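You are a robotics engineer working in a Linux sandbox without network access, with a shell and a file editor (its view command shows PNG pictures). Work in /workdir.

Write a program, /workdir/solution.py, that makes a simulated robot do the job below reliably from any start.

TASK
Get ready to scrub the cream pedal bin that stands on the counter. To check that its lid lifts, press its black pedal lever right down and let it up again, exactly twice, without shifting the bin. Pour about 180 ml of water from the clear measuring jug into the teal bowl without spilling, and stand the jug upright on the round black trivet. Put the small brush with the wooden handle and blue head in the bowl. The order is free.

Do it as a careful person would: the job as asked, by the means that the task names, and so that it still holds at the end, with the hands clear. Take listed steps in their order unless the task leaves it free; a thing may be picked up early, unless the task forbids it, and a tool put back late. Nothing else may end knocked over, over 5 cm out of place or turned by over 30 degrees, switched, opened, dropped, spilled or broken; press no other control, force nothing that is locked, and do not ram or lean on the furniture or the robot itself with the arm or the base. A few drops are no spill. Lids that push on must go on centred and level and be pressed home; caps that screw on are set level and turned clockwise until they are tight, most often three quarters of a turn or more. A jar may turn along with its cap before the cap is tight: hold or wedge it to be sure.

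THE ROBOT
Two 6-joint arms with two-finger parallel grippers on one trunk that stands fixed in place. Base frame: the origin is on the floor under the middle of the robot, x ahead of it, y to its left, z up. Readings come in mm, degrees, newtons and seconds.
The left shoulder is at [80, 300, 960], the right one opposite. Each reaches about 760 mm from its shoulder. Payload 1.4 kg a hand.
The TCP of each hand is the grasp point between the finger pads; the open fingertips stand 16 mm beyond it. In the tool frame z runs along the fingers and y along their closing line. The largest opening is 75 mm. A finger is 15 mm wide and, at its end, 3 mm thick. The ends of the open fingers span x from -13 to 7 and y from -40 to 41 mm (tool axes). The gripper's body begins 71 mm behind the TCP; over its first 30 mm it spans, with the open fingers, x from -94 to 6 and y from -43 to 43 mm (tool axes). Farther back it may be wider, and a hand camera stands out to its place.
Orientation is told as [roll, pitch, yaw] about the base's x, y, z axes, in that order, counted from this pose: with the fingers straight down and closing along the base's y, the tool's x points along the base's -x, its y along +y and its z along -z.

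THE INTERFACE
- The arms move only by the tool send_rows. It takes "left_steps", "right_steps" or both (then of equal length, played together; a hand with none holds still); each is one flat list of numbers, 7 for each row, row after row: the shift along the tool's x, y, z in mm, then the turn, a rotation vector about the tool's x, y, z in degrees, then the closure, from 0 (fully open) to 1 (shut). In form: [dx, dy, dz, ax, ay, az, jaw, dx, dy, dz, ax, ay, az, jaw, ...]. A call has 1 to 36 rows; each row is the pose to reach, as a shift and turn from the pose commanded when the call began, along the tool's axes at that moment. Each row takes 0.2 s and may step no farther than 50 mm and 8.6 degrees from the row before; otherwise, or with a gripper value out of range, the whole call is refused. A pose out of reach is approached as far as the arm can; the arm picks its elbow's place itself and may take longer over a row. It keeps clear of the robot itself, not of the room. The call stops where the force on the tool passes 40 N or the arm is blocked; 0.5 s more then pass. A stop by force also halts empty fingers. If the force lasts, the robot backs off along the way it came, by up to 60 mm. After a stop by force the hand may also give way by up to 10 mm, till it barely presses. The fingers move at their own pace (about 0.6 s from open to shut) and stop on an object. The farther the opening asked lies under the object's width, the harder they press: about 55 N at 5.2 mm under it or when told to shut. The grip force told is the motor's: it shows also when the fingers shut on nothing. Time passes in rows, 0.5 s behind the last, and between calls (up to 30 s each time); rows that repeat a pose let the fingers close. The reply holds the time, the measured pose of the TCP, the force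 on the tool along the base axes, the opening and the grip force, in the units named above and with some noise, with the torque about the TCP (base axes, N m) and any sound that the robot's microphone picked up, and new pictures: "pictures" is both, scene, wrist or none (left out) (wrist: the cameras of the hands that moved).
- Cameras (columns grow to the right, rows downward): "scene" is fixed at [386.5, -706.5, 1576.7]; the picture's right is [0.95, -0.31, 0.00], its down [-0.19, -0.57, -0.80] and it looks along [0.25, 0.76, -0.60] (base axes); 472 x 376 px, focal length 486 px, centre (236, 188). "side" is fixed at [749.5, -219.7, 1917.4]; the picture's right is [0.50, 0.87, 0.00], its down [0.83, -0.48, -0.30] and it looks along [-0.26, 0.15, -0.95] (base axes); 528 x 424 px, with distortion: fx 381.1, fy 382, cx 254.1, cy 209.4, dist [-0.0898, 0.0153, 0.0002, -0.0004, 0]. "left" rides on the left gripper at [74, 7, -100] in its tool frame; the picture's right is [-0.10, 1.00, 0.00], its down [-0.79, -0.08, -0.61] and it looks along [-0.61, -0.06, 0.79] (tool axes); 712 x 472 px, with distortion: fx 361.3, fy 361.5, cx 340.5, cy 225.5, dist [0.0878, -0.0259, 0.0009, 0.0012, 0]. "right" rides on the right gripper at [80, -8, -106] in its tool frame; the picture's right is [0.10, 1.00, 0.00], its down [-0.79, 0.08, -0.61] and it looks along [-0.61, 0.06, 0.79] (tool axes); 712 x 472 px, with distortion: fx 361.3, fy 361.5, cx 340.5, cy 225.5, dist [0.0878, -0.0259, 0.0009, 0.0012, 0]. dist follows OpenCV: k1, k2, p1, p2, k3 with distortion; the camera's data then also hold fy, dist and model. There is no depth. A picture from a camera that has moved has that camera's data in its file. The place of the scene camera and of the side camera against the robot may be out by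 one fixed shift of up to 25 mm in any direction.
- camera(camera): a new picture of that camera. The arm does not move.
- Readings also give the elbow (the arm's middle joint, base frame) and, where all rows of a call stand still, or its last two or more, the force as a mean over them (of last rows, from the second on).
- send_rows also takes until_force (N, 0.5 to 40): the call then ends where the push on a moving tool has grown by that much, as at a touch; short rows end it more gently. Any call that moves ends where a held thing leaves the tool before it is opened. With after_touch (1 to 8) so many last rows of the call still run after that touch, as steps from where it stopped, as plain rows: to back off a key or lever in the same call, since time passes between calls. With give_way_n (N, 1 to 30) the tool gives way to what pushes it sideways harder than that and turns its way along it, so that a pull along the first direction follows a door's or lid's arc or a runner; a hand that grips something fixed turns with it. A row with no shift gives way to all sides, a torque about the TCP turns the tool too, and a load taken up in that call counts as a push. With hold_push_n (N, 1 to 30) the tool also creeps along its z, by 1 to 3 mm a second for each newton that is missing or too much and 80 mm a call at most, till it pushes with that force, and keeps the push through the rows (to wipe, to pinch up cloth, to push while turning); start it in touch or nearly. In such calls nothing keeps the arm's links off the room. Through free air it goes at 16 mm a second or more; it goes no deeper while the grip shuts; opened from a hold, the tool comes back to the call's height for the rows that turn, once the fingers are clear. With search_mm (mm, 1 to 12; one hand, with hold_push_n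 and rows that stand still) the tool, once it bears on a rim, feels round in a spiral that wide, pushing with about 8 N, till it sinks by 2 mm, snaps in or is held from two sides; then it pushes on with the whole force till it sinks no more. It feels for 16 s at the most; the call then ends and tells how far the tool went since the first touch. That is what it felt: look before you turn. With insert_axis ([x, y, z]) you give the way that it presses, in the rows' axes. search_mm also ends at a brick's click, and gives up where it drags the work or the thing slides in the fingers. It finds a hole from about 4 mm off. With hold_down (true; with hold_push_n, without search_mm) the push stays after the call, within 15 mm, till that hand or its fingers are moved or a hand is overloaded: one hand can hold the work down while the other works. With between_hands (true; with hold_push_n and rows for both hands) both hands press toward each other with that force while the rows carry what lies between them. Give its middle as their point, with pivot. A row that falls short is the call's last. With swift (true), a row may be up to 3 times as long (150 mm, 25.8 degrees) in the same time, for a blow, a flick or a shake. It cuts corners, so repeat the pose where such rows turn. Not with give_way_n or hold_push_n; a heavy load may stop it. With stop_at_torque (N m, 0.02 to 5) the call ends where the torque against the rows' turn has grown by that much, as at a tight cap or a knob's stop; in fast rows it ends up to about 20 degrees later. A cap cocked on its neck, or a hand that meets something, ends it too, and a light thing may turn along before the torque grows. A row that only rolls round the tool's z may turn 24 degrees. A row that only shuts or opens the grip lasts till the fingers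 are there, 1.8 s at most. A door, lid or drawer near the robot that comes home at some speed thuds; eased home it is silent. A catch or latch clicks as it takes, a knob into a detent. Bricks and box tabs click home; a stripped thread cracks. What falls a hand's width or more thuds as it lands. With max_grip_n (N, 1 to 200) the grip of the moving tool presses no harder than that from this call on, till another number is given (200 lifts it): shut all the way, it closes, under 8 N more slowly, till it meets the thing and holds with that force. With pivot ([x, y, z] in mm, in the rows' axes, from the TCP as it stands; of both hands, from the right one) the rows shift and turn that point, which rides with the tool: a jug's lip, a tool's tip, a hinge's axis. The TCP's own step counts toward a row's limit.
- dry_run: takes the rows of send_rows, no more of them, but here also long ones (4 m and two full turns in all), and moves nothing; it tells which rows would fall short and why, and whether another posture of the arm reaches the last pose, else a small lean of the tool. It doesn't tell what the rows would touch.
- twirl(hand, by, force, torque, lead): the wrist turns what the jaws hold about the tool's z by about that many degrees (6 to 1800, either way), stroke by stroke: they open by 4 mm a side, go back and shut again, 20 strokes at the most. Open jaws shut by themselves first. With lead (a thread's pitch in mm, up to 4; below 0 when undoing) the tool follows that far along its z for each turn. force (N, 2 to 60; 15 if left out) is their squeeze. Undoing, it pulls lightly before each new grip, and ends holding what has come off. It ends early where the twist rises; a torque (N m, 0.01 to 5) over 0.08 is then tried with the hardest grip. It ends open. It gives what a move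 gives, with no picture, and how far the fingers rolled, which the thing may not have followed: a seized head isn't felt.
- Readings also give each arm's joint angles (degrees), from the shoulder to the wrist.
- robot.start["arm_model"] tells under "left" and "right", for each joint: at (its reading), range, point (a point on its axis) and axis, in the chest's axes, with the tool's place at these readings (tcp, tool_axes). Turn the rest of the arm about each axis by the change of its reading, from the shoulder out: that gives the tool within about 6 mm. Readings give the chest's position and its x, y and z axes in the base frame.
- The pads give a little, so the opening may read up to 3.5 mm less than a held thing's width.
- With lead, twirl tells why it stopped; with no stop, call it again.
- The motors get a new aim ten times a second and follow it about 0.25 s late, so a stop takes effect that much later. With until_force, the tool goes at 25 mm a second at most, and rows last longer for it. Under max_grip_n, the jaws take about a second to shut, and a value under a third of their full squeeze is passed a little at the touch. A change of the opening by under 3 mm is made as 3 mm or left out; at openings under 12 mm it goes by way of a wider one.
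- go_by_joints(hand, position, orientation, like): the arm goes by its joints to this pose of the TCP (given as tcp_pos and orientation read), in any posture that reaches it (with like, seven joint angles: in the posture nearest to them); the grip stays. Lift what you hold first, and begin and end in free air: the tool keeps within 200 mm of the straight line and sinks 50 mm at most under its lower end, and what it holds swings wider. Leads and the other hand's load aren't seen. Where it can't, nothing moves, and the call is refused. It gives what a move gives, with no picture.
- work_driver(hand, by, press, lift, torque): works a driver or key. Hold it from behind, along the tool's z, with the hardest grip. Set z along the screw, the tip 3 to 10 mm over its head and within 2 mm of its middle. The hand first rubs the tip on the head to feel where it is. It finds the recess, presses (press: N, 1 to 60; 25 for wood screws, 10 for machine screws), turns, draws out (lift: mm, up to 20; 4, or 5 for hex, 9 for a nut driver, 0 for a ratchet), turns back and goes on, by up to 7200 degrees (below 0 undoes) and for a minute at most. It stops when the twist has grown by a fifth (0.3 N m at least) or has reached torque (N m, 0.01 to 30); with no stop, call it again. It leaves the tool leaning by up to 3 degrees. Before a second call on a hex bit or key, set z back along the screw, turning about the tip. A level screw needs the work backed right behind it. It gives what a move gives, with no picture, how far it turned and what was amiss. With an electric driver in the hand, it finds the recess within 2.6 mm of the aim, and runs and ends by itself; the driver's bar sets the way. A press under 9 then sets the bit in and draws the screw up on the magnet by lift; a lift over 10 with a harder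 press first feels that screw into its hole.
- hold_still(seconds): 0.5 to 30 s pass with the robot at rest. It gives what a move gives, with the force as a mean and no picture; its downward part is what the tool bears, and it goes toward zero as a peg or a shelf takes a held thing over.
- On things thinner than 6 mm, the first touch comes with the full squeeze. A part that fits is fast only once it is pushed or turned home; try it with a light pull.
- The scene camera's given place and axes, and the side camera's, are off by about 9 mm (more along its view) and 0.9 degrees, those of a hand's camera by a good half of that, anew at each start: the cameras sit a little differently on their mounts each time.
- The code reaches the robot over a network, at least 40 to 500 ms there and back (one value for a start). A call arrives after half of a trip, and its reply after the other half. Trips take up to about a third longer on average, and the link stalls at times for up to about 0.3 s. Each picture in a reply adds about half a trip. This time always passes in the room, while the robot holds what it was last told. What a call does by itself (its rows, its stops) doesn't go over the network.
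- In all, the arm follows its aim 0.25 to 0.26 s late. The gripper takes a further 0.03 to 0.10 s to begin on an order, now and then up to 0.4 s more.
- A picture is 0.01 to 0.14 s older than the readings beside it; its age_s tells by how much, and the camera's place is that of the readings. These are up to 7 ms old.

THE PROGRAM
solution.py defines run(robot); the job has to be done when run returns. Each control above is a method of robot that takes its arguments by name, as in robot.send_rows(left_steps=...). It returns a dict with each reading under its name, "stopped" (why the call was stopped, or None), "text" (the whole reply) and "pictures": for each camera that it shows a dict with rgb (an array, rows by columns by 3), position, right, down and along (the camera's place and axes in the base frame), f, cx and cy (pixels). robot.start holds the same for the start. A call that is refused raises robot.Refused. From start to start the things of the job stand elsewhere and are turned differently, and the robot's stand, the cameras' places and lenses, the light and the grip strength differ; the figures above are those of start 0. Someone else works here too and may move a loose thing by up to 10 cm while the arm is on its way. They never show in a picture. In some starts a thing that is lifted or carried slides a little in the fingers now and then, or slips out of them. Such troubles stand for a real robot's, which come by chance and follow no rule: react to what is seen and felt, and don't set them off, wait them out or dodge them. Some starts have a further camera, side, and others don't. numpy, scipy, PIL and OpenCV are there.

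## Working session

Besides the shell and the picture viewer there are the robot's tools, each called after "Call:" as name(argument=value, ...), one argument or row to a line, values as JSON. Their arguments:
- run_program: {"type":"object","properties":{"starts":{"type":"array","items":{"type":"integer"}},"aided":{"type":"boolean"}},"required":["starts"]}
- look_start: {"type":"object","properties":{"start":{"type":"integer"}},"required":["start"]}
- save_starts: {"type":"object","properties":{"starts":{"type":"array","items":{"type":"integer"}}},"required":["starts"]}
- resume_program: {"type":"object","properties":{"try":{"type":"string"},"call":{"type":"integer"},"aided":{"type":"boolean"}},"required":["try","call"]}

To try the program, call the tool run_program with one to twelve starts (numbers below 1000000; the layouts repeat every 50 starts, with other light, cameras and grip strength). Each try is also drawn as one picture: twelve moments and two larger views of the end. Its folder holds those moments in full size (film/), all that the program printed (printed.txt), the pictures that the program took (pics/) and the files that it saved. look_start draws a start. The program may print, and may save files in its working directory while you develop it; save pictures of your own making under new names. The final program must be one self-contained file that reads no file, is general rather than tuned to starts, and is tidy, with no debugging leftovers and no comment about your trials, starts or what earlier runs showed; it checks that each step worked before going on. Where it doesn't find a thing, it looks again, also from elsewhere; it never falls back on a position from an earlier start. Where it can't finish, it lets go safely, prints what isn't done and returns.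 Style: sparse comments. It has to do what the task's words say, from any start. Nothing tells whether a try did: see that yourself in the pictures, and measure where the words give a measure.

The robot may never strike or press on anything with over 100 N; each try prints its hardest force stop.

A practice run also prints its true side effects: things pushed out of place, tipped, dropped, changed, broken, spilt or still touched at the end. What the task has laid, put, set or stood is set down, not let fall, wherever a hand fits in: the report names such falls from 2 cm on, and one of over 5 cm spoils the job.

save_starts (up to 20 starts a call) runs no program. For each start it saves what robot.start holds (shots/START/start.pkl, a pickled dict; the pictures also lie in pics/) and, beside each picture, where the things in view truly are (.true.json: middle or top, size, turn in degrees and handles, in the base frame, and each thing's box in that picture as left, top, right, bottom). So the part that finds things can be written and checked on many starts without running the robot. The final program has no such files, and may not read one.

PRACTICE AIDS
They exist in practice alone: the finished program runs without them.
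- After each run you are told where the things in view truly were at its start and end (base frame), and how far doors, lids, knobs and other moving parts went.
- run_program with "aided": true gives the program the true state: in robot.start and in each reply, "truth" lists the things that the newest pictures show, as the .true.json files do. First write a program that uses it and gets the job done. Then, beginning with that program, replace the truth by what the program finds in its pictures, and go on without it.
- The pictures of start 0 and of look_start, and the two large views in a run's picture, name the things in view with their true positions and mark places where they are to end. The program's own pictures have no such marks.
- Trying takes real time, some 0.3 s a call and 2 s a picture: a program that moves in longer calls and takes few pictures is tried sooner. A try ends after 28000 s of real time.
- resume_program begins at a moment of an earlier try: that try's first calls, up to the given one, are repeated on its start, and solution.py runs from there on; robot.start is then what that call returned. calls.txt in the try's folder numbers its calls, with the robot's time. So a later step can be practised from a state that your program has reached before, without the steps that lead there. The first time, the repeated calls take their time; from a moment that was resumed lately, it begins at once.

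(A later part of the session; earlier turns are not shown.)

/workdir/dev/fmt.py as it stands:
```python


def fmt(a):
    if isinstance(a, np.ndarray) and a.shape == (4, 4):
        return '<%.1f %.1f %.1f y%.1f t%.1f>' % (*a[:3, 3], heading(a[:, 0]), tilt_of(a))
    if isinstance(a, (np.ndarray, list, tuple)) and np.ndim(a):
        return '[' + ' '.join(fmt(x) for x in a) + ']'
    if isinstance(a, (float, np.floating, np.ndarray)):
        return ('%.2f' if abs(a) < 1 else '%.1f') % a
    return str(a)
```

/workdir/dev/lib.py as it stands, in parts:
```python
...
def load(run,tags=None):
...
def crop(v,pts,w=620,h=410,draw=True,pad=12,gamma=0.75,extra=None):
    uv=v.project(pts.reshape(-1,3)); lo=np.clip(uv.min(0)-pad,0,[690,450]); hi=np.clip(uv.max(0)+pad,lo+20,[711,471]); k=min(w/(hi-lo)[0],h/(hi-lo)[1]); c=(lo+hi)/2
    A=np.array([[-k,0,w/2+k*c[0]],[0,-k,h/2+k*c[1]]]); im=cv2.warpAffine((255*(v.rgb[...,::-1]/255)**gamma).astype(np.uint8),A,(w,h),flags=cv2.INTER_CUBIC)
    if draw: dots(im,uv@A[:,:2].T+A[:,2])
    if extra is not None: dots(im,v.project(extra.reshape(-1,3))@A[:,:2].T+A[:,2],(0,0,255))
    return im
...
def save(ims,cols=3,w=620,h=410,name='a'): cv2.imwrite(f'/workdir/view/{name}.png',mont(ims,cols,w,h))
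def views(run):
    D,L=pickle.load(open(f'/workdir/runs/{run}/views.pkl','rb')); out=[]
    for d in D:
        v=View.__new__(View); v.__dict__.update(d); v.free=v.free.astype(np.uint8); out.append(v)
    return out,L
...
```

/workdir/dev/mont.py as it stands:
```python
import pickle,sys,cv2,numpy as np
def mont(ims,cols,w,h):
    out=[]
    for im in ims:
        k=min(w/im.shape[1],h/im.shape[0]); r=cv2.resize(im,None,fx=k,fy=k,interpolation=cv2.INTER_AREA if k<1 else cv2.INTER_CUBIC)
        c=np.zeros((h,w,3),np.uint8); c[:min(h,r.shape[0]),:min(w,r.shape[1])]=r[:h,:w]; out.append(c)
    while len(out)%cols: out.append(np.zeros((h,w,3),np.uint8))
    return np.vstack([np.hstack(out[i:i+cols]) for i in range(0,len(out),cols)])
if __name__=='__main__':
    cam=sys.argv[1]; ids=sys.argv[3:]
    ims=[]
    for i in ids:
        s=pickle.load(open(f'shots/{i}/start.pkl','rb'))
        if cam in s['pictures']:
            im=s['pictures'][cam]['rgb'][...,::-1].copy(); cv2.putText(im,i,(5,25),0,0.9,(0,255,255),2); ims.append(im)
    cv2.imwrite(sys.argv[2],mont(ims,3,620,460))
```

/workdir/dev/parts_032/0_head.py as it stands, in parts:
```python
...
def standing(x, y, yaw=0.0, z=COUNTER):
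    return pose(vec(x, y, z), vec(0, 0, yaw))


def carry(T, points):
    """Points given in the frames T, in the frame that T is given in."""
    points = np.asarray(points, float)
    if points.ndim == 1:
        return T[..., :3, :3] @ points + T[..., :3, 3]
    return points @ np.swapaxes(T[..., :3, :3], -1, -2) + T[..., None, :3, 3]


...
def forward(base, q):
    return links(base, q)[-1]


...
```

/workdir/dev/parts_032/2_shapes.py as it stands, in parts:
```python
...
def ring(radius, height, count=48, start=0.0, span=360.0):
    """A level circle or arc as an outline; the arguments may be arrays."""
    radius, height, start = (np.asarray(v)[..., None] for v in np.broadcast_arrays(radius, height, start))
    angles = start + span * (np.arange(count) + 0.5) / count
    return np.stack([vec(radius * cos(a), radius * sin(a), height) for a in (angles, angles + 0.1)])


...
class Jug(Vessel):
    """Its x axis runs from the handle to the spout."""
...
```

View /workdir/runs/032_start105/film.png

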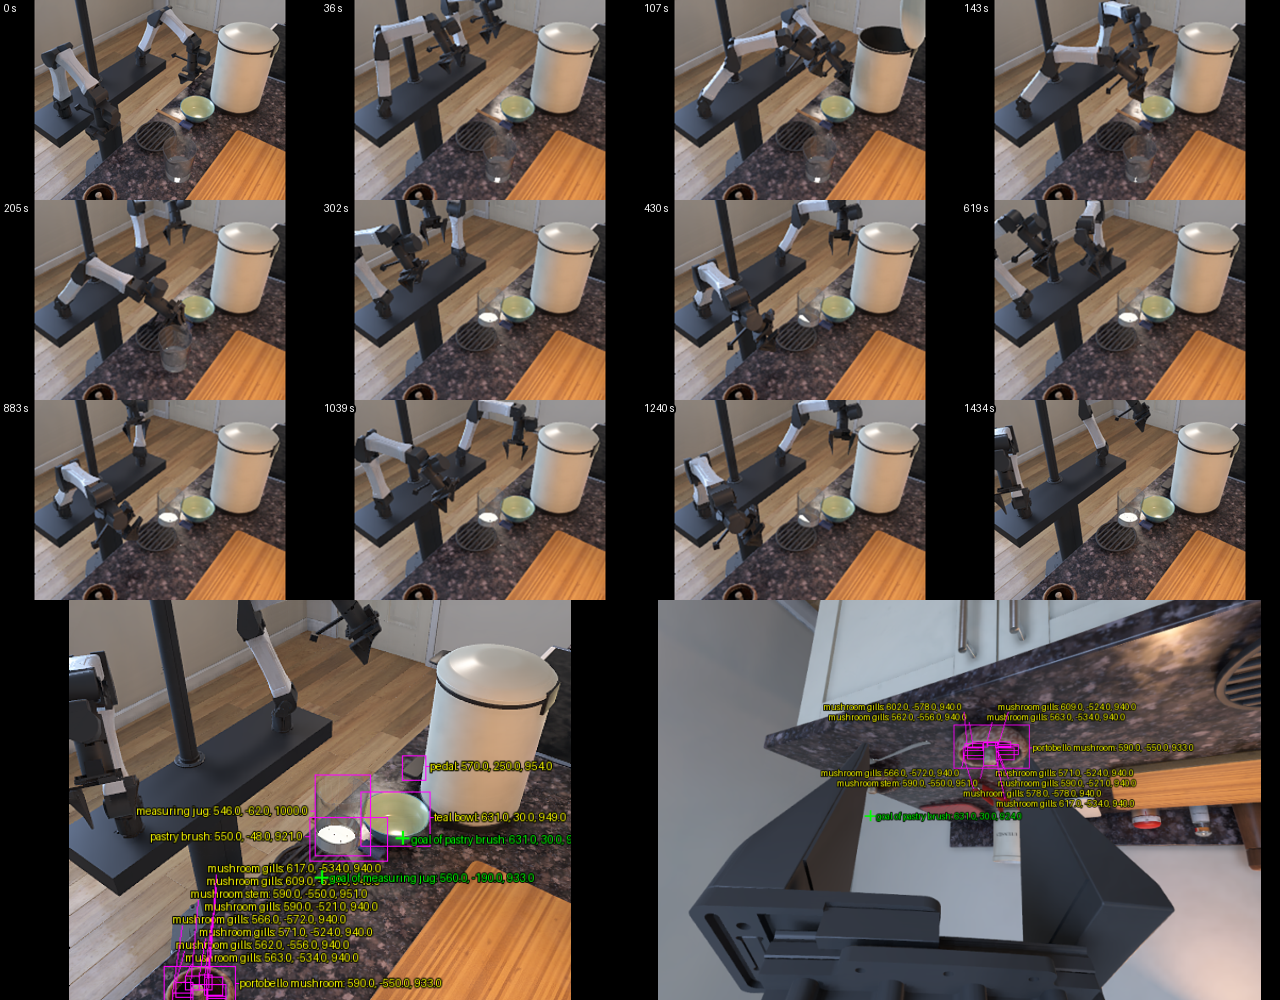

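```bash
cd /workdir; cat dev/s.py; grep -vE "relocate|route|look_at" runs/032_start108/notes.txt | cut -c1-190 | sed -n 18,200p
```

```text
import re,sys,glob,os
for d in sorted(sum((glob.glob('/workdir/runs/'+a+'*') for a in sys.argv[1:]),[])):
    N=open(d+'/notes.txt').read(); S={}
    for m in re.finditer(r'^\S+ (survey|find|confirm|hold) (\w+) <.*?> (\S+)',N,re.M): S.setdefault(m[1][0]+m[2],[]).append(float(m[3]))
    w=re.findall(r'water (\w)\w+ (\S+) \S+ (\S+)',N)
    print('==',os.path.basename(d),' '.join(f'{a}{float(b):.0f}({c[1:]})' for a,b,c in w),'tilts',*[f'{a}/{b}' for a,b in re.findall(r'tilt jug <.*? t(\S+)>.*?(?:TRUE<.* t(\d+)>)? *$',N,re.M)],'bear',*[f'{float(z):.0f}' for z in re.findall(r'bear .*?\] \[\S+ \S+ (\S+)\]',N)],'inbowl',*re.findall(r'in bowl brush <.*?> (\S+)',N),'low:',*[f'{k}{min(v)}' for k,v in S.items() if min(v)<.29],*re.findall(r'cpu.*',N))
    L=N.splitlines()
    for i,l in enumerate(L):
        if re.search('TROUBLE|STOPPED|REFUSED|SOUND',l): print('    ',l[:140])
        if 'SLID' in l: print('     SLID',re.sub(r'<.*?> ','',L[i-1],count=1)[:130])
    print(open(d+'/printed.txt').read()[-600:],end='')
44/13 bear [27.9 4] [-2.6 1.5 -29.8] [6.5] 
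45/13 bear [-10.1 0] [-0.18 1.8 7.9] [-0.00] 
46/13 STEP pouring 180 ml into the bowl 
50/15 find bowl <530.3 22.1 918.9 y0.0 t0.0> 0.30 [0.30 0.35 0.25 0.32] TRUE<530 30 949 y-90 t0>
54/17 find jug <618.0 -189.5 914.8 y-34.2 t0.0> 0.27 [0.29 0.22 0.39 0.02 0.02 0.58 0.34] TRUE<617 -185 915 y-91 t0>
58/19 find jug <617.7 -190.1 914.6 y-91.9 t0.0> 0.29 [0.34 0.26 0.54 0.13 0.01 0.64 0.13] TRUE<617 -185 915 y-91 t0>
62/21 find jug <618.1 -189.8 914.3 y-91.7 t0.0> 0.38 [0.39 0.24 0.68 0.23 0.04 0.99 0.08] TRUE<617 -185 915 y-91 t0>
62/21 water jug 303.3 42.5 0.33 0.17 9.8 
62/21 take_jug [-6.9 -124.6 26.6 -128.5] 
66/22 confirm jug <620.3 -188.6 913.6 y-88.7 t0.0> 0.31 5.0 [0.45 0.28 0.00 0.39 0.11 0.87 0.05] TRUE<617 -185 915 y-91 t0>
66/22 approach jug <620.7 -189.3 913.6 y-89.3 t0.0> TRUE<617 -185 915 y-91 t0>
69/23 confirm jug <622.8 -189.0 913.9 y-91.3 t0.0> 0.35 5.4 [0.50 0.29 0.00 0.44 0.03 1.2 -0.02] TRUE<617 -185 915 y-91 t0>
69/23 approach jug <621.9 -188.9 913.7 y-90.8 t0.0> TRUE<617 -185 915 y-91 t0>
74/23 gripped jug 9.7 <-94.4 -8.8 83.2 y-87.2 t111.6> TRUE<617 -186 916 y-91 t0>
76/24 hold jug <613.6 -188.9 943.8 y-90.9 t2.6> 0.37 0.37 [0.40 -0.57 -1.5] [2.4 0.25 0.93] TRUE<604 -187 946 y-91 t2>
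76/24 pour <-0.0 -0.0 0.0 y-30.0 t0.0> 47.1 
78/25 confirm bowl <532.3 22.9 914.9 y0.0 t0.0> 0.37 4.5 [0.48 0.42 0.28 0.30] TRUE<530 30 949 y-90 t0>
82/26 hold jug <387.8 103.5 947.6 y-31.7 t2.8> 0.34 0.28 [0.43 -2.3 -7.5] [2.9 0.29 -1.1] TRUE<380 103 946 y-33 t1>
82/26 SLID 
85/27 confirm bowl <532.8 25.4 912.0 y0.0 t0.0> 0.31 3.9 [0.39 0.36 0.19 0.30] TRUE<530 30 949 y-90 t0>
87/28 hold jug <377.6 112.4 997.9 y-33.1 t50.2> 0.38 0.38 [-0.07 -0.10 -8.3] [3.8 0.41 -1.7] TRUE<412 90 1055 y145 t50>
88/29 confirm bowl <530.4 23.9 914.4 y0.0 t0.0> 0.21 2.2 [0.25 0.12 0.16 0.30] TRUE<530 30 949 y-90 t0>
88/29 confirm bowl <530.7 23.5 914.3 y0.0 t0.0> 0.21 1.8 WIDE TRUE<530 30 949 y-90 t0>
91/29 tilt jug <383.3 109.6 1022.0 y-31.0 t68.9> <381.6 109.9 1025.2 y-30.0 t68.9> 155.4 147.9 TRUE<432 80 1062 y141 t69>
92/30 tilt jug TRUE<432 79 1062 y141 t69>
94/30 tilt jug <383.5 109.7 1028.9 y-30.4 t70.9> <382.2 109.5 1028.4 y-30.0 t70.7> 182.6 120.7 TRUE<433 79 1067 y141 t71>
95/31 tilt jug TRUE<433 79 1067 y141 t71>
98/31 STEP standing the jug on the trivet 
98/31 stand <0.0 0.0 933.0 y-40.0 t0.0> 49.7 
101/32 hold jug <439.4 -222.3 960.6 y-40.9 t0.8> 0.38 0.38 [0.54 -3.3 -7.6] [3.0 0.32 -0.66] TRUE<435 -220 961 y-43 t3>
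108/34 find trivet <441.0 -220.3 914.3 y-97.5 t0.0> 0.44 [0.89 -0.15 0.62 0.79 0.03] TRUE<439 -214 924 y83 t0>
109/35 hold jug <440.1 -221.6 969.2 y-41.5 t0.5> 0.40 0.40 [0.36 -2.1 -6.2] [2.3 0.73 -1.2] TRUE<436 -220 969 y-43 t2>
111/35 put jug <441.0 -220.3 933.0 y-40.0 t0.0> <440.7 -220.9 933.4 y-40.2 t0.5> TRUE<434 -221 934 y-43 t1>
119/38 find jug <426.2 -227.7 932.5 y-51.2 t0.0> 0.20 [0.11 0.03 0.46 0.10 0.12 0.26 0.37] TRUE<422 -225 931 y-45 t8>
123/40 find jug <425.3 -227.6 932.5 y-51.6 t0.0> 0.15 [0.15 0.04 0.48 0.06 -0.02 0.16 0.19] TRUE<422 -225 931 y-45 t8>
127/42 find jug <422.1 -229.2 932.8 y-36.6 t0.0> 0.20 [0.21 0.07 0.45 -0.03 0.02 0.46 0.19] TRUE<422 -225 931 y-45 t8>
131/44 find jug <419.5 -226.1 934.9 y-43.5 t0.0> 0.20 [0.21 0.12 0.34 0.15 -0.00 0.38 0.23] TRUE<422 -225 931 y-45 t8>
135/46 find jug <420.3 -227.3 935.3 y-43.1 t0.0> 0.18 [0.17 0.06 0.32 0.14 0.01 0.48 0.10] TRUE<422 -225 931 y-45 t8>
135/46 TROUBLE the jug is not to be seen 
137/46 STEP standing the jug on the trivet 
141/48 find jug <423.2 -222.3 935.1 y12.3 t0.0> 0.18 [0.00 0.07 0.48 0.13 0.03 0.30 0.28] TRUE<422 -225 931 y-45 t8>
145/50 find jug <425.9 -226.5 932.9 y-51.5 t0.0> 0.13 [0.11 0.02 0.49 0.03 -0.01 0.16 0.07] TRUE<422 -225 931 y-45 t8>
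149/52 find jug <423.4 -227.3 933.6 y-43.8 t0.0> 0.18 [0.11 -0.02 0.44 0.09 -0.00 0.38 0.25] TRUE<422 -225 931 y-45 t8>
153/54 find jug <417.4 -221.6 937.4 y-49.7 t0.0> 0.28 [0.15 0.06 0.20 0.19 0.01 1.1 0.26] TRUE<422 -225 931 y-45 t8>
157/56 find jug <423.6 -229.9 937.7 y-43.2 t0.0> 0.25 [0.16 0.05 0.17 0.19 -0.06 1.1 0.11] TRUE<422 -225 931 y-45 t8>
157/56 take_jug [-118.0 -74.8 45.5 -143.6] 
160/57 confirm jug <422.9 -226.2 937.8 y-44.8 t0.0> 0.33 5.8 [0.48 0.08 0.00 0.19 -0.00 1.4 0.14] TRUE<422 -225 931 y-45 t8>
160/57 approach jug <419.9 -229.5 937.7 y-44.1 t0.0> TRUE<422 -225 931 y-45 t8>
162/58 confirm jug <426.7 -226.0 938.7 y-44.3 t0.0> 0.31 8.0 [0.46 0.09 0.28 0.23 -0.11 1.2 -0.01] TRUE<422 -225 931 y-45 t8>
162/58 approach jug <427.2 -226.0 938.8 y-44.1 t0.0> TRUE<422 -225 931 y-45 t8>
167/58 gripped jug 9.6 <-92.4 -6.1 85.7 y-86.3 t111.2> TRUE<429 -223 934 y-46 t2>
169/59 hold jug <417.6 -221.4 966.3 y-44.4 t4.3> 0.35 0.31 [0.71 3.9 -8.8] [4.1 -0.03 0.73] TRUE<410 -224 968 y-45 t2>
169/59 stand <0.0 0.0 933.0 y-50.0 t0.0> 49.9 
171/60 hold jug <449.4 -212.0 958.1 y-50.3 t4.0> 0.33 0 [-0.45 5.6 -8.4] [4.1 0.28 -0.24] TRUE<440 -215 960 y-50 t2>
171/60 SLID 
176/62 find trivet <440.5 -218.5 915.5 y83.5 t0.0> 0.48 [1.0 -0.13 0.62 0.74 0.16] TRUE<439 -214 924 y83 t0>
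177/63 hold jug <440.4 -220.1 968.4 y-50.5 t0.7> 0.36 0.36 [-0.22 6.3 -7.5] [3.4 0.36 -0.28] TRUE<434 -219 970 y-51 t2>
184/63 put jug <440.5 -218.5 933.0 y-50.0 t0.0> <439.8 -218.7 932.1 y-50.2 t0.2> TRUE<433 -217 935 y-51 t2>
192/66 find jug <433.4 -221.0 933.1 y-54.4 t0.0> 0.37 [0.26 0.24 0.57 0.39 -0.04 0.80 0.33] TRUE<432 -216 933 y-54 t0>
192/66 water jug 127.9 19.4 0.34 0.14 1.9 
192/66 left in jug 127.9 120.7 
192/66 STEP getting the bowl's level to 180 ml 
196/68 find bowl <532.1 23.3 915.6 y0.0 t0.0> 0.37 [0.40 0.51 0.26 0.33] TRUE<530 30 949 y-90 t0>
196/68 water bowl 167.4 28.2 0.54 0.16 1.2 
196/68 STEP putting the brush in the bowl 
200/70 find bowl <532.6 23.1 914.7 y0.0 t0.0> 0.38 [0.43 0.53 0.25 0.32] TRUE<530 30 949 y-90 t0>
204/72 find brush <525.5 -54.2 915.0 y-0.3 t0.0> 0.43 [0.29 0.34 0.55 0.53] TRUE<524 -48 916 y0 t0>
204/72 take_brush left 32.0 [-135.0 0.00 40.0] 
208/73 confirm brush <524.5 -54.3 915.1 y-0.3 t0.0> 0.42 0.97 [0.24 0.35 0.53 0.56] TRUE<524 -48 916 y0 t0>
208/73 approach brush <525.3 -54.4 914.8 y-0.4 t0.0> TRUE<524 -48 916 y0 t0>
217/74 confirm brush <525.0 -54.6 914.6 y-0.4 t0.0> 0.41 0.47 [0.20 0.35 0.52 0.55] TRUE<524 -48 916 y0 t0>
217/74 approach brush <525.2 -54.6 914.5 y-0.4 t0.0> TRUE<524 -48 916 y0 t0>
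222/74 gripped brush 16.2 <-140.7 -0.2 16.6 y179.4 t139.9> TRUE<524 -48 916 y1 t0>
223/74 lift 14.0 
224/75 hold brush <506.0 -85.0 990.0 y-13.6 t1.5> 0.33 0.33 [-0.58 -0.12 -0.45] [0.39 0.55 1.0] TRUE<505 -81 991 y-13 t1>
224/75 lay -30 35.6 
226/76 hold brush <554.2 16.1 1002.5 y-29.2 t2.0> 0.33 0.33 [-0.22 -0.07 -0.55] [0.55 0.54 0.83] TRUE<553 18 1005 y-29 t2>
228/77 confirm bowl <534.5 21.5 913.6 y0.0 t0.0> 0.35 2.7 [0.40 0.48 0.30 0.24] TRUE<530 30 949 y-90 t0>
233/77 put brush <553.1 10.8 947.9 y-30.0 t19.3> <553.7 12.8 951.9 y-29.7 t18.9> TRUE<556 20 952 y-28 t19>
241/80 in bowl brush <551.5 12.8 946.5 y-30.6 t19.6> 0.40 [0.23 0.34 0.52 0.51] [38.9 -21.7 23.9] TRUE<552 18 946 y-30 t20>
241/80 STEP clearing the hands 
243/80 cpu 227 time 668.7 
```

```bash
cd /workdir; cat dev/lib.py; sed -n 78,116p runs/032_start105/calls.txt | cut -c1-220; ls runs/032_start105 runs/032_start105/film
```

```text
import glob,pickle,sys,time
for _f in sorted(glob.glob('/workdir/dev/parts/*.py')): exec(compile(open(_f).read(),_f,'exec'))
from mont import mont
exec(open('/workdir/dev/fmt.py').read())
QUIET=[False]
def note(*a):
    if not QUIET[0]: print(*map(fmt,a))
np.set_printoptions(precision=1,suppress=True,linewidth=200)
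def load(run,tags=None):
    out=[]
    for tag,r,c in pickle.load(open(f'/workdir/runs/{run}/log.pkl','rb')):
        if 'left_tcp_pos' in r: last=r
        for n,p in r['pictures'].items():
            if n in('left','right') and (tags is None or tag in tags) and tag!='start':
                v=View(p); v.hand=n; v.tag=tag; v.truth={x['name']:x for x in r.get('truth',[]) if 'centre' in x}; out.append(v)
                v.joints=inverse(BASES[n],read_pose(last,n)); v.mount=inv(read_pose(last,n))@v.T; v.width=last[n+'_width']
    return out
def hide_hand(v):
    for s in(1,-1): v.hide((FINGER+v.width/2*Y)*vec(1,s,1),v.mount)
    v.hide(PALM,v.mount)
def cal(n):
    V=load(f'004_start{n}',['move']); C=pickle.load(open(f'/workdir/dev/cal_004_start{n}.pkl','rb'))[1]; M=pickle.load(open('/workdir/dev/ties.pkl','rb'))[n][3]
    for v,c,m in zip(V,C,M): v.T=c; v.mount=m; hide_hand(v)
    return V
def start_truth(n):
    import json
    t={}
    for c in('scene','side'):
        for x in json.load(open(f'/workdir/shots/{n%50}/pics/000_{c}.true.json'))['things']:
            t[x['name']]=dict(x,centre=x.get('centre',x.get('top')))
    j=t['measuring jug']; az=wrap(j['yaw']+180)
    return dict(jug=np.r_[np.array(j['centre'][:2])+16.5*vec(cos(az),sin(az)),az],bowl=np.array(t['teal bowl']['centre'][:2]),trivet=np.r_[t['trivet']['centre'][:2],t['trivet']['yaw']],brush=np.r_[t['pastry brush']['centre'][:2],t['pastry brush']['yaw']],bin=np.array(t['pedal']['centre'][:2])+[150,0])
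def rect(v,P):
    uv=np.clip(v.project(P),-9,9999).astype(np.float32); return cv2.remap(v.rgb[...,::-1].copy(),uv[...,0],uv[...,1],cv2.INTER_CUBIC)
def dots(im,uv,col=(0,255,255),k=1):
    for u in np.clip(((uv.reshape(-1,2)+.5)*k-.5),-5000,5000): cv2.circle(im,(int(u[0]*16),int(u[1]*16)),12,col,-1,cv2.LINE_AA,4)
def crop(v,pts,w=620,h=410,draw=True,pad=12,gamma=0.75,extra=None):
    uv=v.project(pts.reshape(-1,3)); lo=np.clip(uv.min(0)-pad,0,[690,450]); hi=np.clip(uv.max(0)+pad,lo+20,[711,471]); k=min(w/(hi-lo)[0],h/(hi-lo)[1]); c=(lo+hi)/2
    A=np.array([[-k,0,w/2+k*c[0]],[0,-k,h/2+k*c[1]]]); im=cv2.warpAffine((255*(v.rgb[...,::-1]/255)**gamma).astype(np.uint8),A,(w,h),flags=cv2.INTER_CUBIC)
    if draw: dots(im,uv@A[:,:2].T+A[:,2])
    if extra is not None: dots(im,v.project(extra.reshape(-1,3))@A[:,:2].T+A[:,2],(0,0,255))
    return im
def plane(v,o,a,b,ra,rb,k=4,tick=10,gamma=.75):
    A,B=np.meshgrid(np.arange(*ra,1/k),np.arange(rb[1],rb[0],-1/k)); im=rect(v,o+A[...,None]*a+B[...,None]*b); im=(255*(im/255)**gamma).astype(np.uint8)
    for x in range(ra[0],ra[1],tick):
        for y in range(rb[0],rb[1],tick): cv2.circle(im,(int((x-ra[0])*k),int((rb[1]-y)*k)),2 if x%50==0 and y%50==0 else 1,(0,0,255) if x==0 or y==0 else (0,255,255),-1)
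    return im
def save(ims,cols=3,w=620,h=410,name='a'): cv2.imwrite(f'/workdir/view/{name}.png',mont(ims,cols,w,h))
def views(run):
    D,L=pickle.load(open(f'/workdir/runs/{run}/views.pkl','rb')); out=[]
    for d in D:
        v=View.__new__(View); v.__dict__.update(d); v.free=v.free.astype(np.uint8); out.append(v)
    return out,L
View.shows=lambda s,p:sample(s.free,s.project(p))
78 194.4 s go_by_joints
79 195.4 s go_by_joints
80 196.4 s go_by_joints
81 196.7 s camera
82 201.1 s send_rows
83 201.4 s camera
84 203.0 s go_by_joints
85 204.0 s go_by_joints
86 205.4 s go_by_joints
87 206.4 s go_by_joints
88 207.4 s go_by_joints
89 208.5 s go_by_joints
90 209.5 s go_by_joints
91 210.5 s go_by_joints
92 211.6 s go_by_joints
93 212.6 s go_by_joints
94 213.6 s go_by_joints
95 214.7 s go_by_joints
96 215.7 s go_by_joints
97 216.7 s go_by_joints
98 217.8 s go_by_joints
99 218.8 s go_by_joints
100 219.8 s go_by_joints
101 220.8 s go_by_joints
102 221.9 s go_by_joints
103 222.9 s go_by_joints
104 223.9 s go_by_joints
105 225.0 s go_by_joints
106 226.0 s go_by_joints
107 227.0 s go_by_joints
108 227.9 s go_by_joints
109 228.9 s go_by_joints
110 230.5 s send_rows
111 232.1 s send_rows
112 236.1 s send_rows
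113 238.8 s send_rows
114 239.1 s camera
115 242.1 s send_rows
116 242.3 s camera
runs/032_start105:
calls.txt
film
film.png
notes.txt
pics
printed.txt
solution.py
views.pkl

runs/032_start105/film:
00_0s.png
01_36s.png
02_107s.png
03_143s.png
04_205s.png
05_302s.png
06_430s.png
07_619s.png
08_883s.png
09_1039s.png
10_1240s.png
11_1434s.png
```

```bash
cd /workdir; sed -i 's/water (\\w)\\w+ (\\S+) \\S+ (\\S+)/\\d water (\\w)\\w+ (\\S+) \\S+ (\\S+)/' dev/s.py; python dev/s.py 032 | grep -v "not to be seen" | cut -c1-260 | tail -32; cat > dev/t60.py <<'E'
from lib import *
V,L=views(sys.argv[1]); a,b=int(sys.argv[2]),int(sys.argv[3])
for i in range(a,b):
    n,k,r=L[i]; j=[x for x in r.get('truth') or [] if x['name']=='measuring jug']
    T=forward(k['base'],k['q']) if 'q' in k else None
    print(i+1,n[:4],round(r['t'],1),k.get('hand','')[:1],fmt(T) if T is not None else '',fmt(forward(k['base'],k['aim'])) if 'q' in k else '',r['right_width'],r['right_ft_force'],[(x['centre'],x['yaw'],x['tilt']) for x in j])
E
cd dev; python t60.py 032_start108 107 118;  python t60.py 032_start108 176 190
```

```text
== 032_start105 j263(.34) b67(.08) b66(.08) b65(.07) b67(.08) b66(.08) b67(.06) tilts bear -2 -29 6 -2 -30 7 inbowl low: fjug0.09 fbrush0.26 cpu 684 time 1433.6 
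     108/21 STOPPED stopped (right hand): the held thing left the tool; the commanded pose is now the measured one 
     109/21 TROUBLE stopped (right hand): the held thing left the tool; the commanded pose is now the measured one 
     378/143 TROUBLE no water shows in the bowl 
     384/145 TROUBLE no water shows in the bowl 
     390/147 TROUBLE no water shows in the bowl 
     396/149 TROUBLE no water shows in the bowl 
     402/151 TROUBLE no water shows in the bowl 
     408/153 TROUBLE no water shows in the bowl 
     418/157 TROUBLE the brush is out of reach 
     428/161 TROUBLE the brush is out of reach 
     438/165 TROUBLE the brush is out of reach 
     448/169 TROUBLE the brush is out of reach 
     458/173 TROUBLE the brush is out of reach 
     468/177 TROUBLE the brush is out of reach 
Not done: getting the bowl's level to 180 ml (no water shows in the bowl)
Not done: putting the brush in the bowl (the brush is out of reach)
== 032_start108 j303(.33) j128(.34) b167(.54) tilts 68.9/69 70.9/71 bear -2 -30 8 -2 -30 8 inbowl 0.40 low: fjug0.13 cbowl0.21 cpu 227 time 668.7 
     SLID 82/26 hold jug 0.34 0.28 [0.43 -2.3 -7.5] [2.9 0.29 -1.1] TRUE<380 103 946 y-33 t1>
     SLID 171/60 hold jug 0.33 0 [-0.45 5.6 -8.4] [4.1 0.28 -0.24] TRUE<440 -215 960 y-50 t2>
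== 032_start118 j246(.30) j63(.35) b183(.57) tilts 72.8/74 76.3/77 bear -2 -29 8 -2 -30 8 inbowl 0.41 low: hjug0.2 cpu 101 time 378.8 
== 032_start124 j290(.30) j102(.34) b191(.52) tilts 69.9/71 71.9/73 bear -2 -29 8 -2 -29 9 inbowl 0.39 low: hjug0.24 cpu 106 time 371.7 
     SLID 133/28 hold jug 0.24 0.15 [0.36 -6.4 -11.9] [-2.8 0.02 2.5] TRUE<496 -308 959 y110 t0>
== 032_start70 j241(.29) j62(.34) b181(.57) tilts 73.7/74 76.8/77 bear -2 -29 7 -2 -29 8 inbowl 0.29 low: hjug0.28 cpu 100 time 424.3 
== 032_start71 j262(.32) j77(.31) b184(.49) tilts 72.0/73 74.5/75 bear -2 -30 6 -2 -30 8 inbowl 0.40 low: hjug0.25 cpu 96 time 375.8 
== 032_start72 j292(.34) j102(.32) b193(.58) tilts 69.4/70 72.1/73 bear -1 -29 11 -1 -29 10 inbowl 0.41 low: cpu 95 time 360.4 
== 032_start73 j252(.30) j71(.34) b181(.56) tilts 72.5/73 75.4/76 bear -1 -29 10 -1 -29 10 inbowl 0.41 low: cpu 95 time 417.4 
     SLID 99/24 hold jug 0.29 0 [0.06 0.57 -2.8] [6.7 0.23 -0.08] TRUE<615 -80 1050 y-49 t53>
     SLID 131/28 hold jug 0.32 0 [0.13 0.26 -9.2] [5.6 -0.19 1.5] TRUE<439 -277 960 y120 t2>Traceback (most recent call last):
  File "/workdir/dev/t60.py", line 6, in <module>
    print(i+1,n[:4],round(r['t'],1),k.get('hand','')[:1],fmt(T) if T is not None else '',fmt(forward(k['base'],k['aim'])) if 'q' in k else '',r['right_width'],r['right_ft_force'],[(x['centre'],x['yaw'],x['tilt']) for x in j])
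                          ~^^^^^
KeyError: 't'
Traceback (most recent call last):
  File "/workdir/dev/t60.py", line 6, in <module>
    print(i+1,n[:4],round(r['t'],1),k.get('hand','')[:1],fmt(T) if T is not None else '',fmt(forward(k['base'],k['aim'])) if 'q' in k else '',r['right_width'],r['right_ft_force'],[(x['centre'],x['yaw'],x['tilt']) for x in j])
                          ~^^^^^
KeyError: 't'
```

```bash
cd /workdir/dev; sed -i "s/round(r\['t'\],1)/r.get('t')/; s/r\['right_width'\],r\['right_ft_force'\]/r.get('right_width'),r.get('right_ft_force')/" t60.py; python t60.py 032_start108 107 118;  python t60.py 032_start108 176 190
```

```text
108 came None    None None [([424.0, -209.0, 1040.0], 137.0, 2)]
109 came None    None None [([424.0, -209.0, 1041.0], 137.0, 2)]
110 send 311.9 r <359.9 -165.9 1039.0 y-124.9 t114.6> <361.0 -165.2 1038.6 y-124.4 t114.4> 9.6 [1.1, 1.2, -0.5] [([421.0, -210.0, 1020.0], 137.0, 2)]
111 send 315.9 r <360.3 -166.0 1023.8 y-124.3 t114.0> <361.0 -165.2 1021.6 y-124.4 t114.4> 9.6 [-4.2, 0.4, -0.8] [([422.0, -210.0, 1006.0], 137.0, 1)]
112 came None    None None [([422.0, -210.0, 1006.0], 137.0, 1)]
113 send 318.3 r <360.7 -165.7 1021.1 y-125.0 t114.3> <361.0 -165.2 1021.6 y-124.4 t114.4> 17.6 [-2.2, -0.1, -0.4] [([421.0, -210.0, 1005.0], 135.0, 0)]
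114 send 320.5 r <360.6 -165.5 1021.1 y-125.1 t114.3> <361.0 -165.2 1021.6 y-124.4 t114.4> 39.6 [-0.3, -1.4, 0.5] [([422.0, -209.0, 1005.0], 135.0, 0)]
115 send 324.5 r <291.9 -249.3 1067.0 y-124.6 t114.7> <292.0 -248.5 1068.1 y-124.4 t114.4> 39.6 [0.1, 3.3, -1.4] [([410.0, -213.0, 1003.0], 135.0, 8)]
116 send 326.5 l <351.2 -52.6 1100.6 y110.3 t132.0> <352.0 -53.7 1100.9 y110.0 t131.6> 39.6 [-1.3, 2.2, -2.1] [([410.0, -213.0, 1003.0], 135.0, 8)]
117 came None    None None [([410.0, -213.0, 1003.0], 135.0, 8)]
118 send 330.0 l <271.5 -130.6 1101.0 y149.7 t131.9> <272.6 -130.8 1100.9 y150.0 t131.6> 39.6 [-0.3, 3.1, -2.3] [([410.0, -213.0, 1003.0], 135.0, 8)]
177 came None    None None [([424.0, -206.0, 1042.0], 129.0, 2)]
178 send 538.1 r <367.4 -152.2 1040.3 y-134.3 t115.8> <367.6 -153.4 1042.4 y-134.6 t115.4> 9.5 [1.0, -0.6, -1.4] [([423.0, -204.0, 1020.0], 130.0, 3)]
179 send 539.3 r <367.9 -153.2 1040.0 y-134.5 t115.8> <367.6 -153.4 1042.4 y-134.6 t115.4> 9.5 [-0.3, 0.3, -1.9] [([423.0, -204.0, 1020.0], 130.0, 3)]
180 send 540.5 r <368.0 -153.5 1039.8 y-134.9 t115.7> <367.6 -153.4 1042.4 y-134.6 t115.4> 9.5 [2.7, 0.2, -1.4] [([423.0, -204.0, 1019.0], 129.0, 3)]
181 send 541.7 r <367.8 -153.3 1040.1 y-134.9 t115.6> <367.6 -153.4 1042.4 y-134.6 t115.4> 9.5 [2.3, 0.0, -2.3] [([423.0, -204.0, 1019.0], 129.0, 3)]
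182 send 542.9 r <367.4 -152.8 1040.5 y-134.9 t115.5> <367.6 -153.4 1042.4 y-134.6 t115.4> 9.5 [-0.3, 0.8, -3.8] [([423.0, -203.0, 1020.0], 130.0, 2)]
183 send 544.0 r <367.1 -153.4 1041.4 y-134.7 t115.5> <367.6 -153.4 1042.4 y-134.6 t115.4> 9.5 [0.5, 0.2, -5.3] [([423.0, -204.0, 1020.0], 129.0, 2)]
184 send 548.0 r <367.1 -153.7 1026.8 y-135.2 t115.3> <367.6 -153.4 1025.4 y-134.6 t115.4> 9.5 [0.0, -0.4, 2.3] [([423.0, -204.0, 1007.0], 129.0, 2)]
185 came None    None None [([423.0, -204.0, 1007.0], 129.0, 2)]
186 send 550.4 r <367.4 -153.8 1026.9 y-135.2 t115.2> <367.6 -153.4 1025.4 y-134.6 t115.4> 17.5 [-0.5, 0.2, 1.8] [([422.0, -203.0, 1005.0], 126.0, 0)]
187 send 552.8 r <367.0 -153.6 1026.0 y-135.3 t115.3> <367.6 -153.4 1025.4 y-134.6 t115.4> 39.5 [-0.2, -0.3, 1.8] [([422.0, -203.0, 1005.0], 126.0, 0)]
188 send 556.8 r <285.2 -223.3 1074.3 y-134.5 t115.3> <285.6 -223.0 1073.8 y-134.6 t115.4> 39.5 [1.2, 1.6, -2.1] [([422.0, -203.0, 1005.0], 126.0, 0)]
189 send 558.4 l <385.1 -38.6 1098.8 y100.3 t132.0> <381.9 -38.9 1100.9 y100.0 t131.6> 39.5 [0.5, 1.0, -2.3] [([422.0, -203.0, 1005.0], 126.0, 0)]
190 came None    None None [([422.0, -203.0, 1005.0], 126.0, 0)]
```

```bash
cd /workdir/dev; cat > t61.py <<'E'
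from lib import *
V,L=views('032_start108')
for i in (111,113,114,116): print([(x['name'],x.get('centre'),x.get('top'),x.get('yaw'),x.get('tilt')) for x in L[i][2]['truth'] if x['name'] in('trivet','measuring jug')], L[i][2].get('sound'))
T=standing(426,-226,-45,933)
P=carry(T,np.r_[Jug.skin[:,:3],ring(95,-18,12)[0]])
save([crop(V[i],P,draw=False) for i in (36,37,38,39,40,41,44,46,65)],3,520,380)
E
python t61.py
```

```text
[('measuring jug', [422.0, -210.0, 1006.0], None, 137.0, 1), ('trivet', None, [439.0, -214.0, 933.0], 83.0, None), ('trivet', [439.0, -214.0, 924.0], None, 83.0, 0)] None
[('measuring jug', [422.0, -209.0, 1005.0], None, 135.0, 0), ('trivet', None, [439.0, -214.0, 933.0], 83.0, None), ('trivet', [439.0, -214.0, 924.0], None, 83.0, 0)] None
[('measuring jug', [410.0, -213.0, 1003.0], None, 135.0, 8), ('trivet', None, [437.0, -215.0, 933.0], 83.0, None), ('trivet', [438.0, -214.0, 924.0], None, 83.0, 8)] None
[('measuring jug', [410.0, -213.0, 1003.0], None, 135.0, 8), ('trivet', None, [437.0, -215.0, 933.0], 83.0, None), ('trivet', [438.0, -214.0, 924.0], None, 83.0, 8)] None
```

View /workdir/view/a.png

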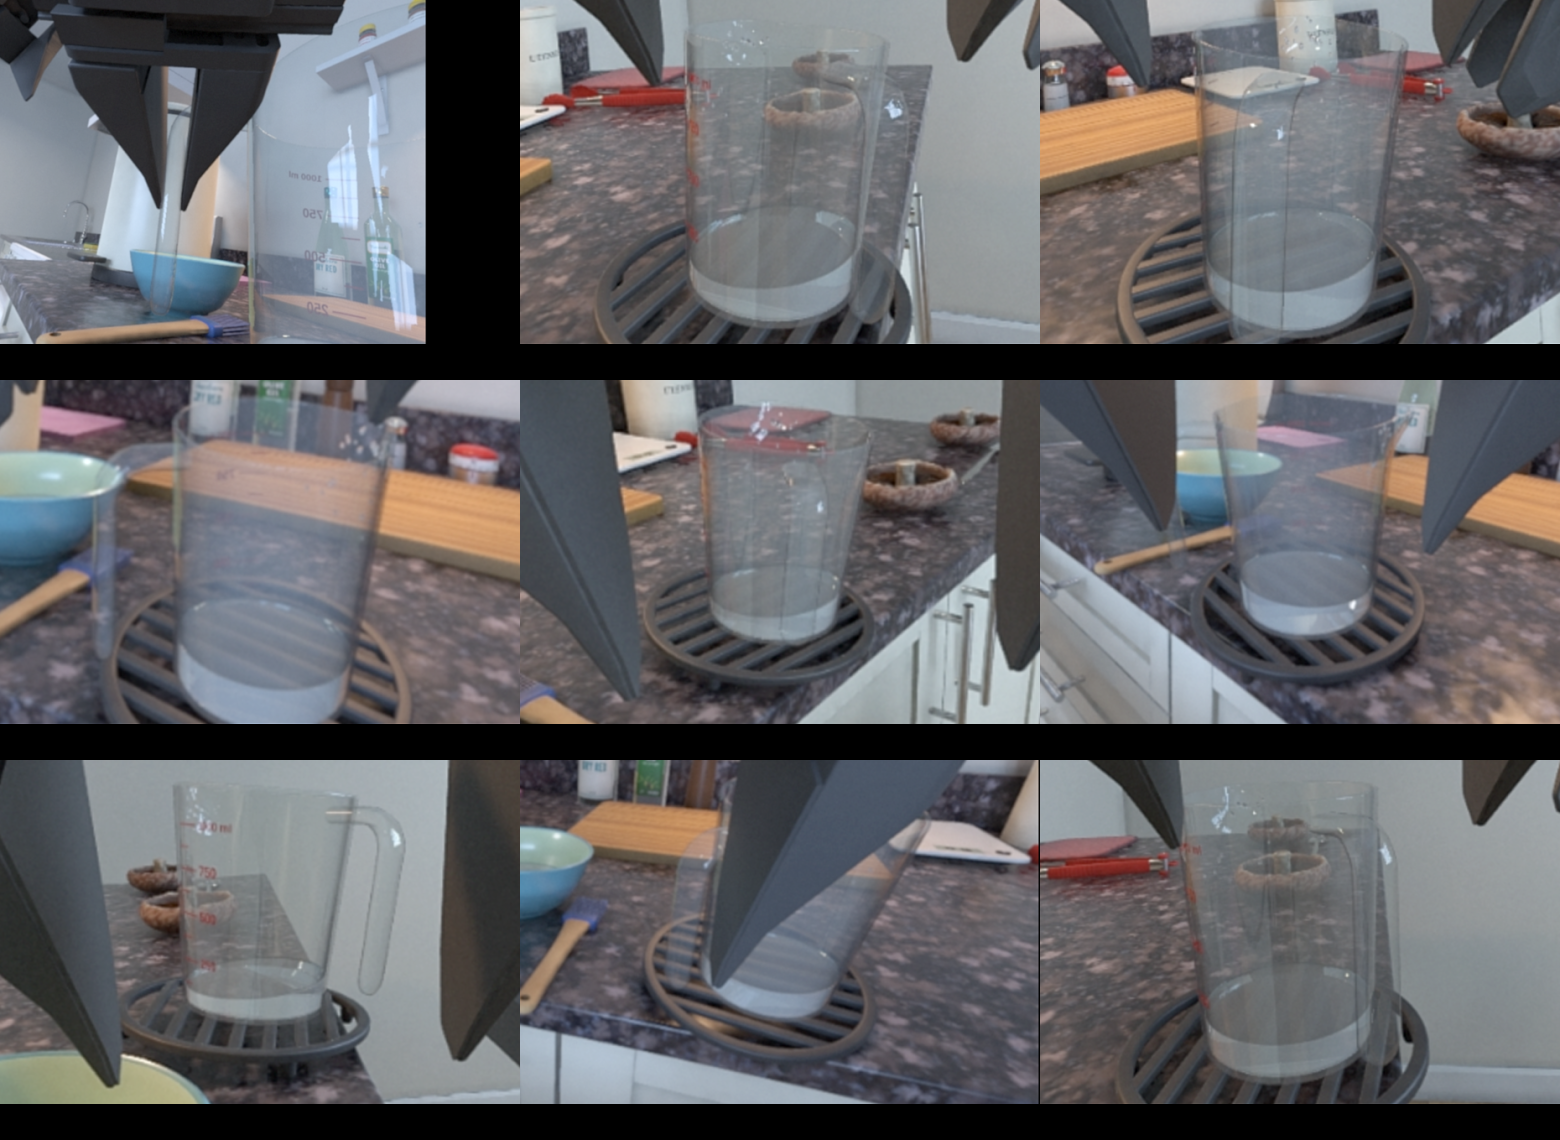

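```bash
cd /workdir/dev; cat > t61.py <<'E'
from lib import *
V,L=views('032_start108')
last=None
for i,l in enumerate(L):
    s=[(x['name'][:3],x.get('centre'),x.get('yaw'),x.get('tilt')) for x in l[2]['truth'] if x['name'] in('trivet',) and 'centre' in x]
    if s and s!=last: print(i+1,s); last=s
T=standing(440,-218,-45,915)
P=carry(T,np.r_[ring(100,0,12)[0],ring(95,30,12)[0]])
save([crop(V[i],P,draw=False,gamma=.55) for i in (6,33,34,42,43,44,45,47,48)],3,520,330)
E
python t61.py; python - <<'E'
import json
for x in json.load(open('/workdir/shots/8/pics/000_scene.true.json'))['things']:
    if x['name']=='trivet': print(x)
E
```

```text
1 [('tri', [439.0, -214.0, 924.0], 83.0, 0)]
115 [('tri', [438.0, -214.0, 924.0], 83.0, 8)]
164 [('tri', [438.0, -214.0, 924.0], 83.0, 4)]
165 [('tri', [439.0, -214.0, 924.0], 83.0, 3)]
166 [('tri', [438.0, -214.0, 924.0], 83.0, 3)]
167 [('tri', [439.0, -214.0, 924.0], 83.0, 2)]
168 [('tri', [439.0, -214.0, 924.0], 83.0, 0)]
{'name': 'trivet', 'top': [439.0, -214.0, 933.0], 'size': [122.0, 122.0], 'yaw': 83.0}
{'name': 'trivet', 'centre': [439.0, -214.0, 924.0], 'size': [180.0, 180.0, 18.0], 'yaw': 83.0, 'tilt': 0, 'foot_top_z': [915.0, 933.0], 'box': [223, 218, 294, 284]}
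```

View /workdir/view/a.png

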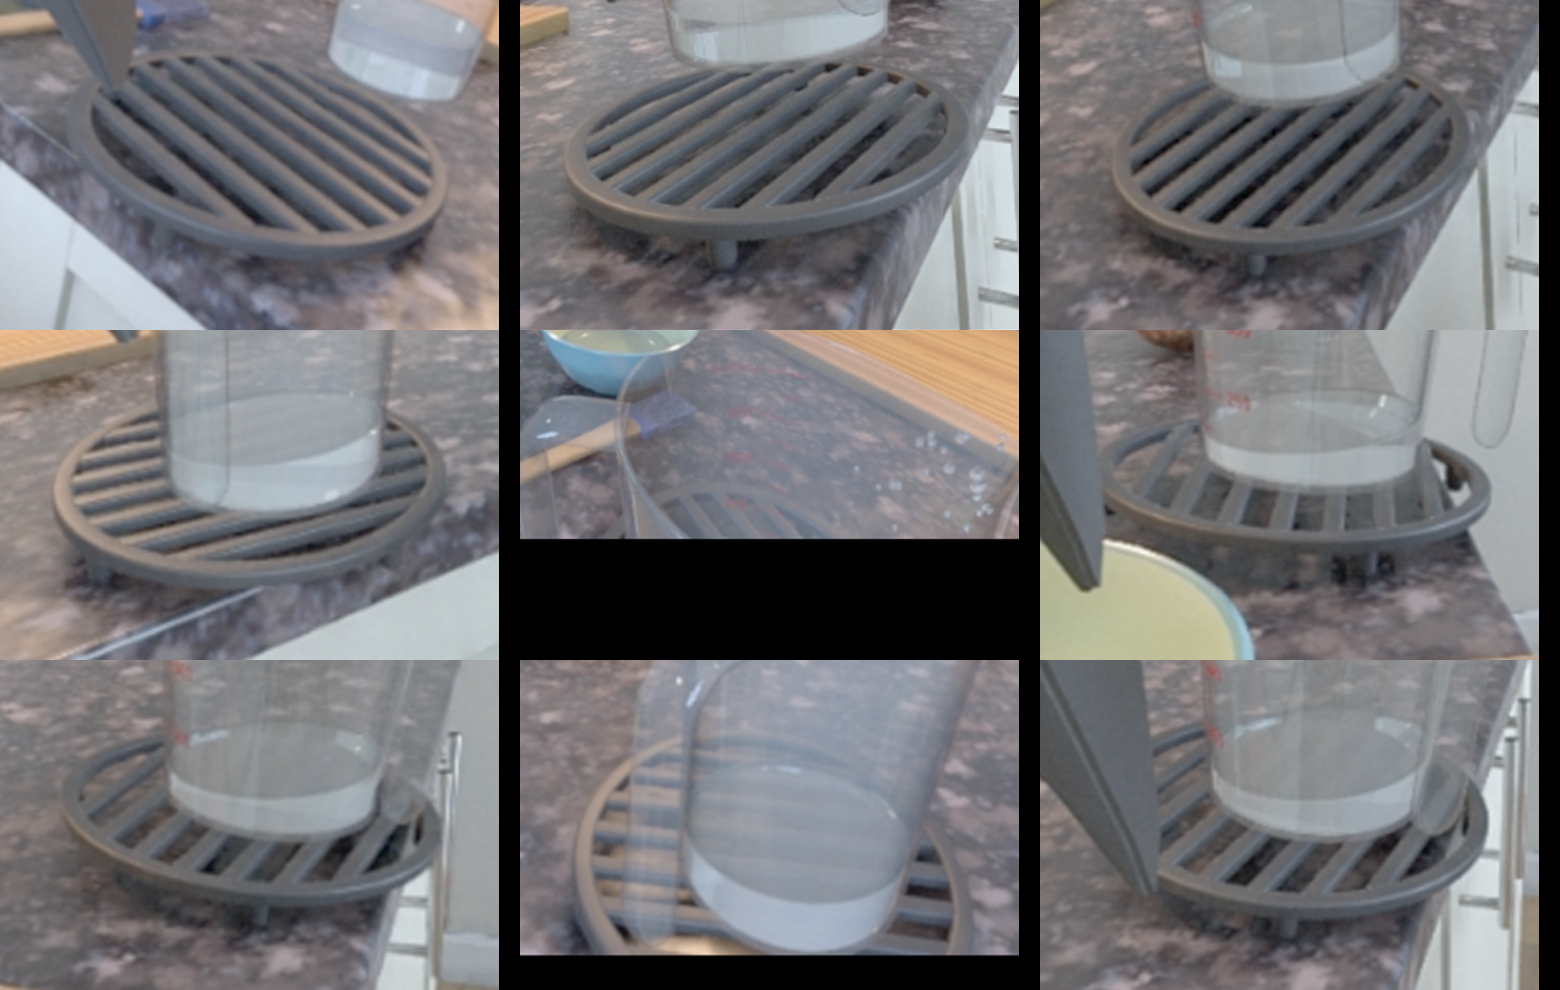

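```bash
cd /workdir/dev
cat ed.py; grep -vE "relocate|route|look_at" ../runs/032_start70/notes.txt | cut -c1-170 | tail -16; sed -n 24,34p parts/2_shapes.py | cat -A | cut -c1-60
```

```text
class F:
    def __init__(s,n):
        import glob; s.p=glob.glob(f'/workdir/dev/parts/{n}_*.py')[0]; s.s=open(s.p).read()
    def r(s,a,b):
        assert s.s.count(a)==1,(s.s.count(a),a); s.s=s.s.replace(a,b); open(s.p,'w').write(s.s); return s
    def span(s,a,b,new):
        assert s.s.count(a)==1,(s.s.count(a),a); i=s.s.index(a); j=s.s.index(b,i+1) if b else len(s.s); s.s=s.s[:i]+new+s.s[j:]; open(s.p,'w').write(s.s); return s
126/40 find brush <573.2 -47.4 915.4 y0.6 t0.0> 0.43 [0.31 0.36 0.57 0.50] TRUE<574 -48 916 y0 t0>
126/40 take_brush left 23.8 [-135.0 0.00 40.0] 
136/41 confirm brush <572.3 -47.6 915.6 y0.4 t0.0> 0.42 1.0 [0.26 0.35 0.52 0.55] TRUE<574 -48 916 y0 t0>
136/41 approach brush <573.1 -47.5 915.1 y0.5 t0.0> TRUE<574 -48 916 y0 t0>
145/42 confirm brush <572.9 -47.6 914.9 y0.4 t0.0> 0.41 0.33 [0.21 0.35 0.52 0.54] TRUE<574 -48 916 y0 t0>
145/42 approach brush <573.0 -47.6 914.9 y0.4 t0.0> TRUE<574 -48 916 y0 t0>
156/42 gripped brush 16.0 <-140.0 2.0 17.3 y179.4 t139.8> TRUE<574 -48 916 y-1 t0>
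157/42 lift 14.0 
158/43 hold brush <572.2 -70.8 991.1 y-14.5 t3.0> 0.36 0.36 [-0.27 -0.20 -0.55] [-0.20 0.40 -0.12] TRUE<571 -75 992 y-15 t3>
158/43 lay -30 19.8 
167/44 hold brush <607.5 39.3 1005.9 y-31.0 t3.8> 0.34 0.34 [-3.0 0.20 0.48] [-0.14 0.71 -0.08] TRUE<611 34 1009 y-31 t3>
175/45 confirm bowl <581.9 29.8 913.7 y-0.0 t0.0> 0.34 2.3 [0.39 0.45 0.29 0.23] TRUE<580 30 949 y-90 t0>
184/45 put brush <600.5 19.0 947.9 y-30.0 t19.3> <601.8 25.1 956.6 y-30.7 t18.8> TRUE<603 20 956 y-31 t19>
192/48 in bowl brush <592.7 26.8 937.9 y-31.5 t30.9> 0.29 [0.16 0.34 0.36 0.33] [30.8 -15.2 10.8] TRUE<598 23 935 y-32 t31>
192/48 STEP clearing the hands 
194/48 cpu 100 time 424.3 
    return lines(np.stack([here + out, ahead + out]), np.sta
$
$
def lettering(text, left, right, middle, height):$
    """Points (across, up) on the strokes of a text that fil
    row, column = np.nonzero(cv2.putText(np.zeros((20, 80), 
    return vec(np.interp(column, (column.min(), column.max()
               middle + height * np.interp(row, (row.min(), 
$
$
def legibility(points, eye):$
```

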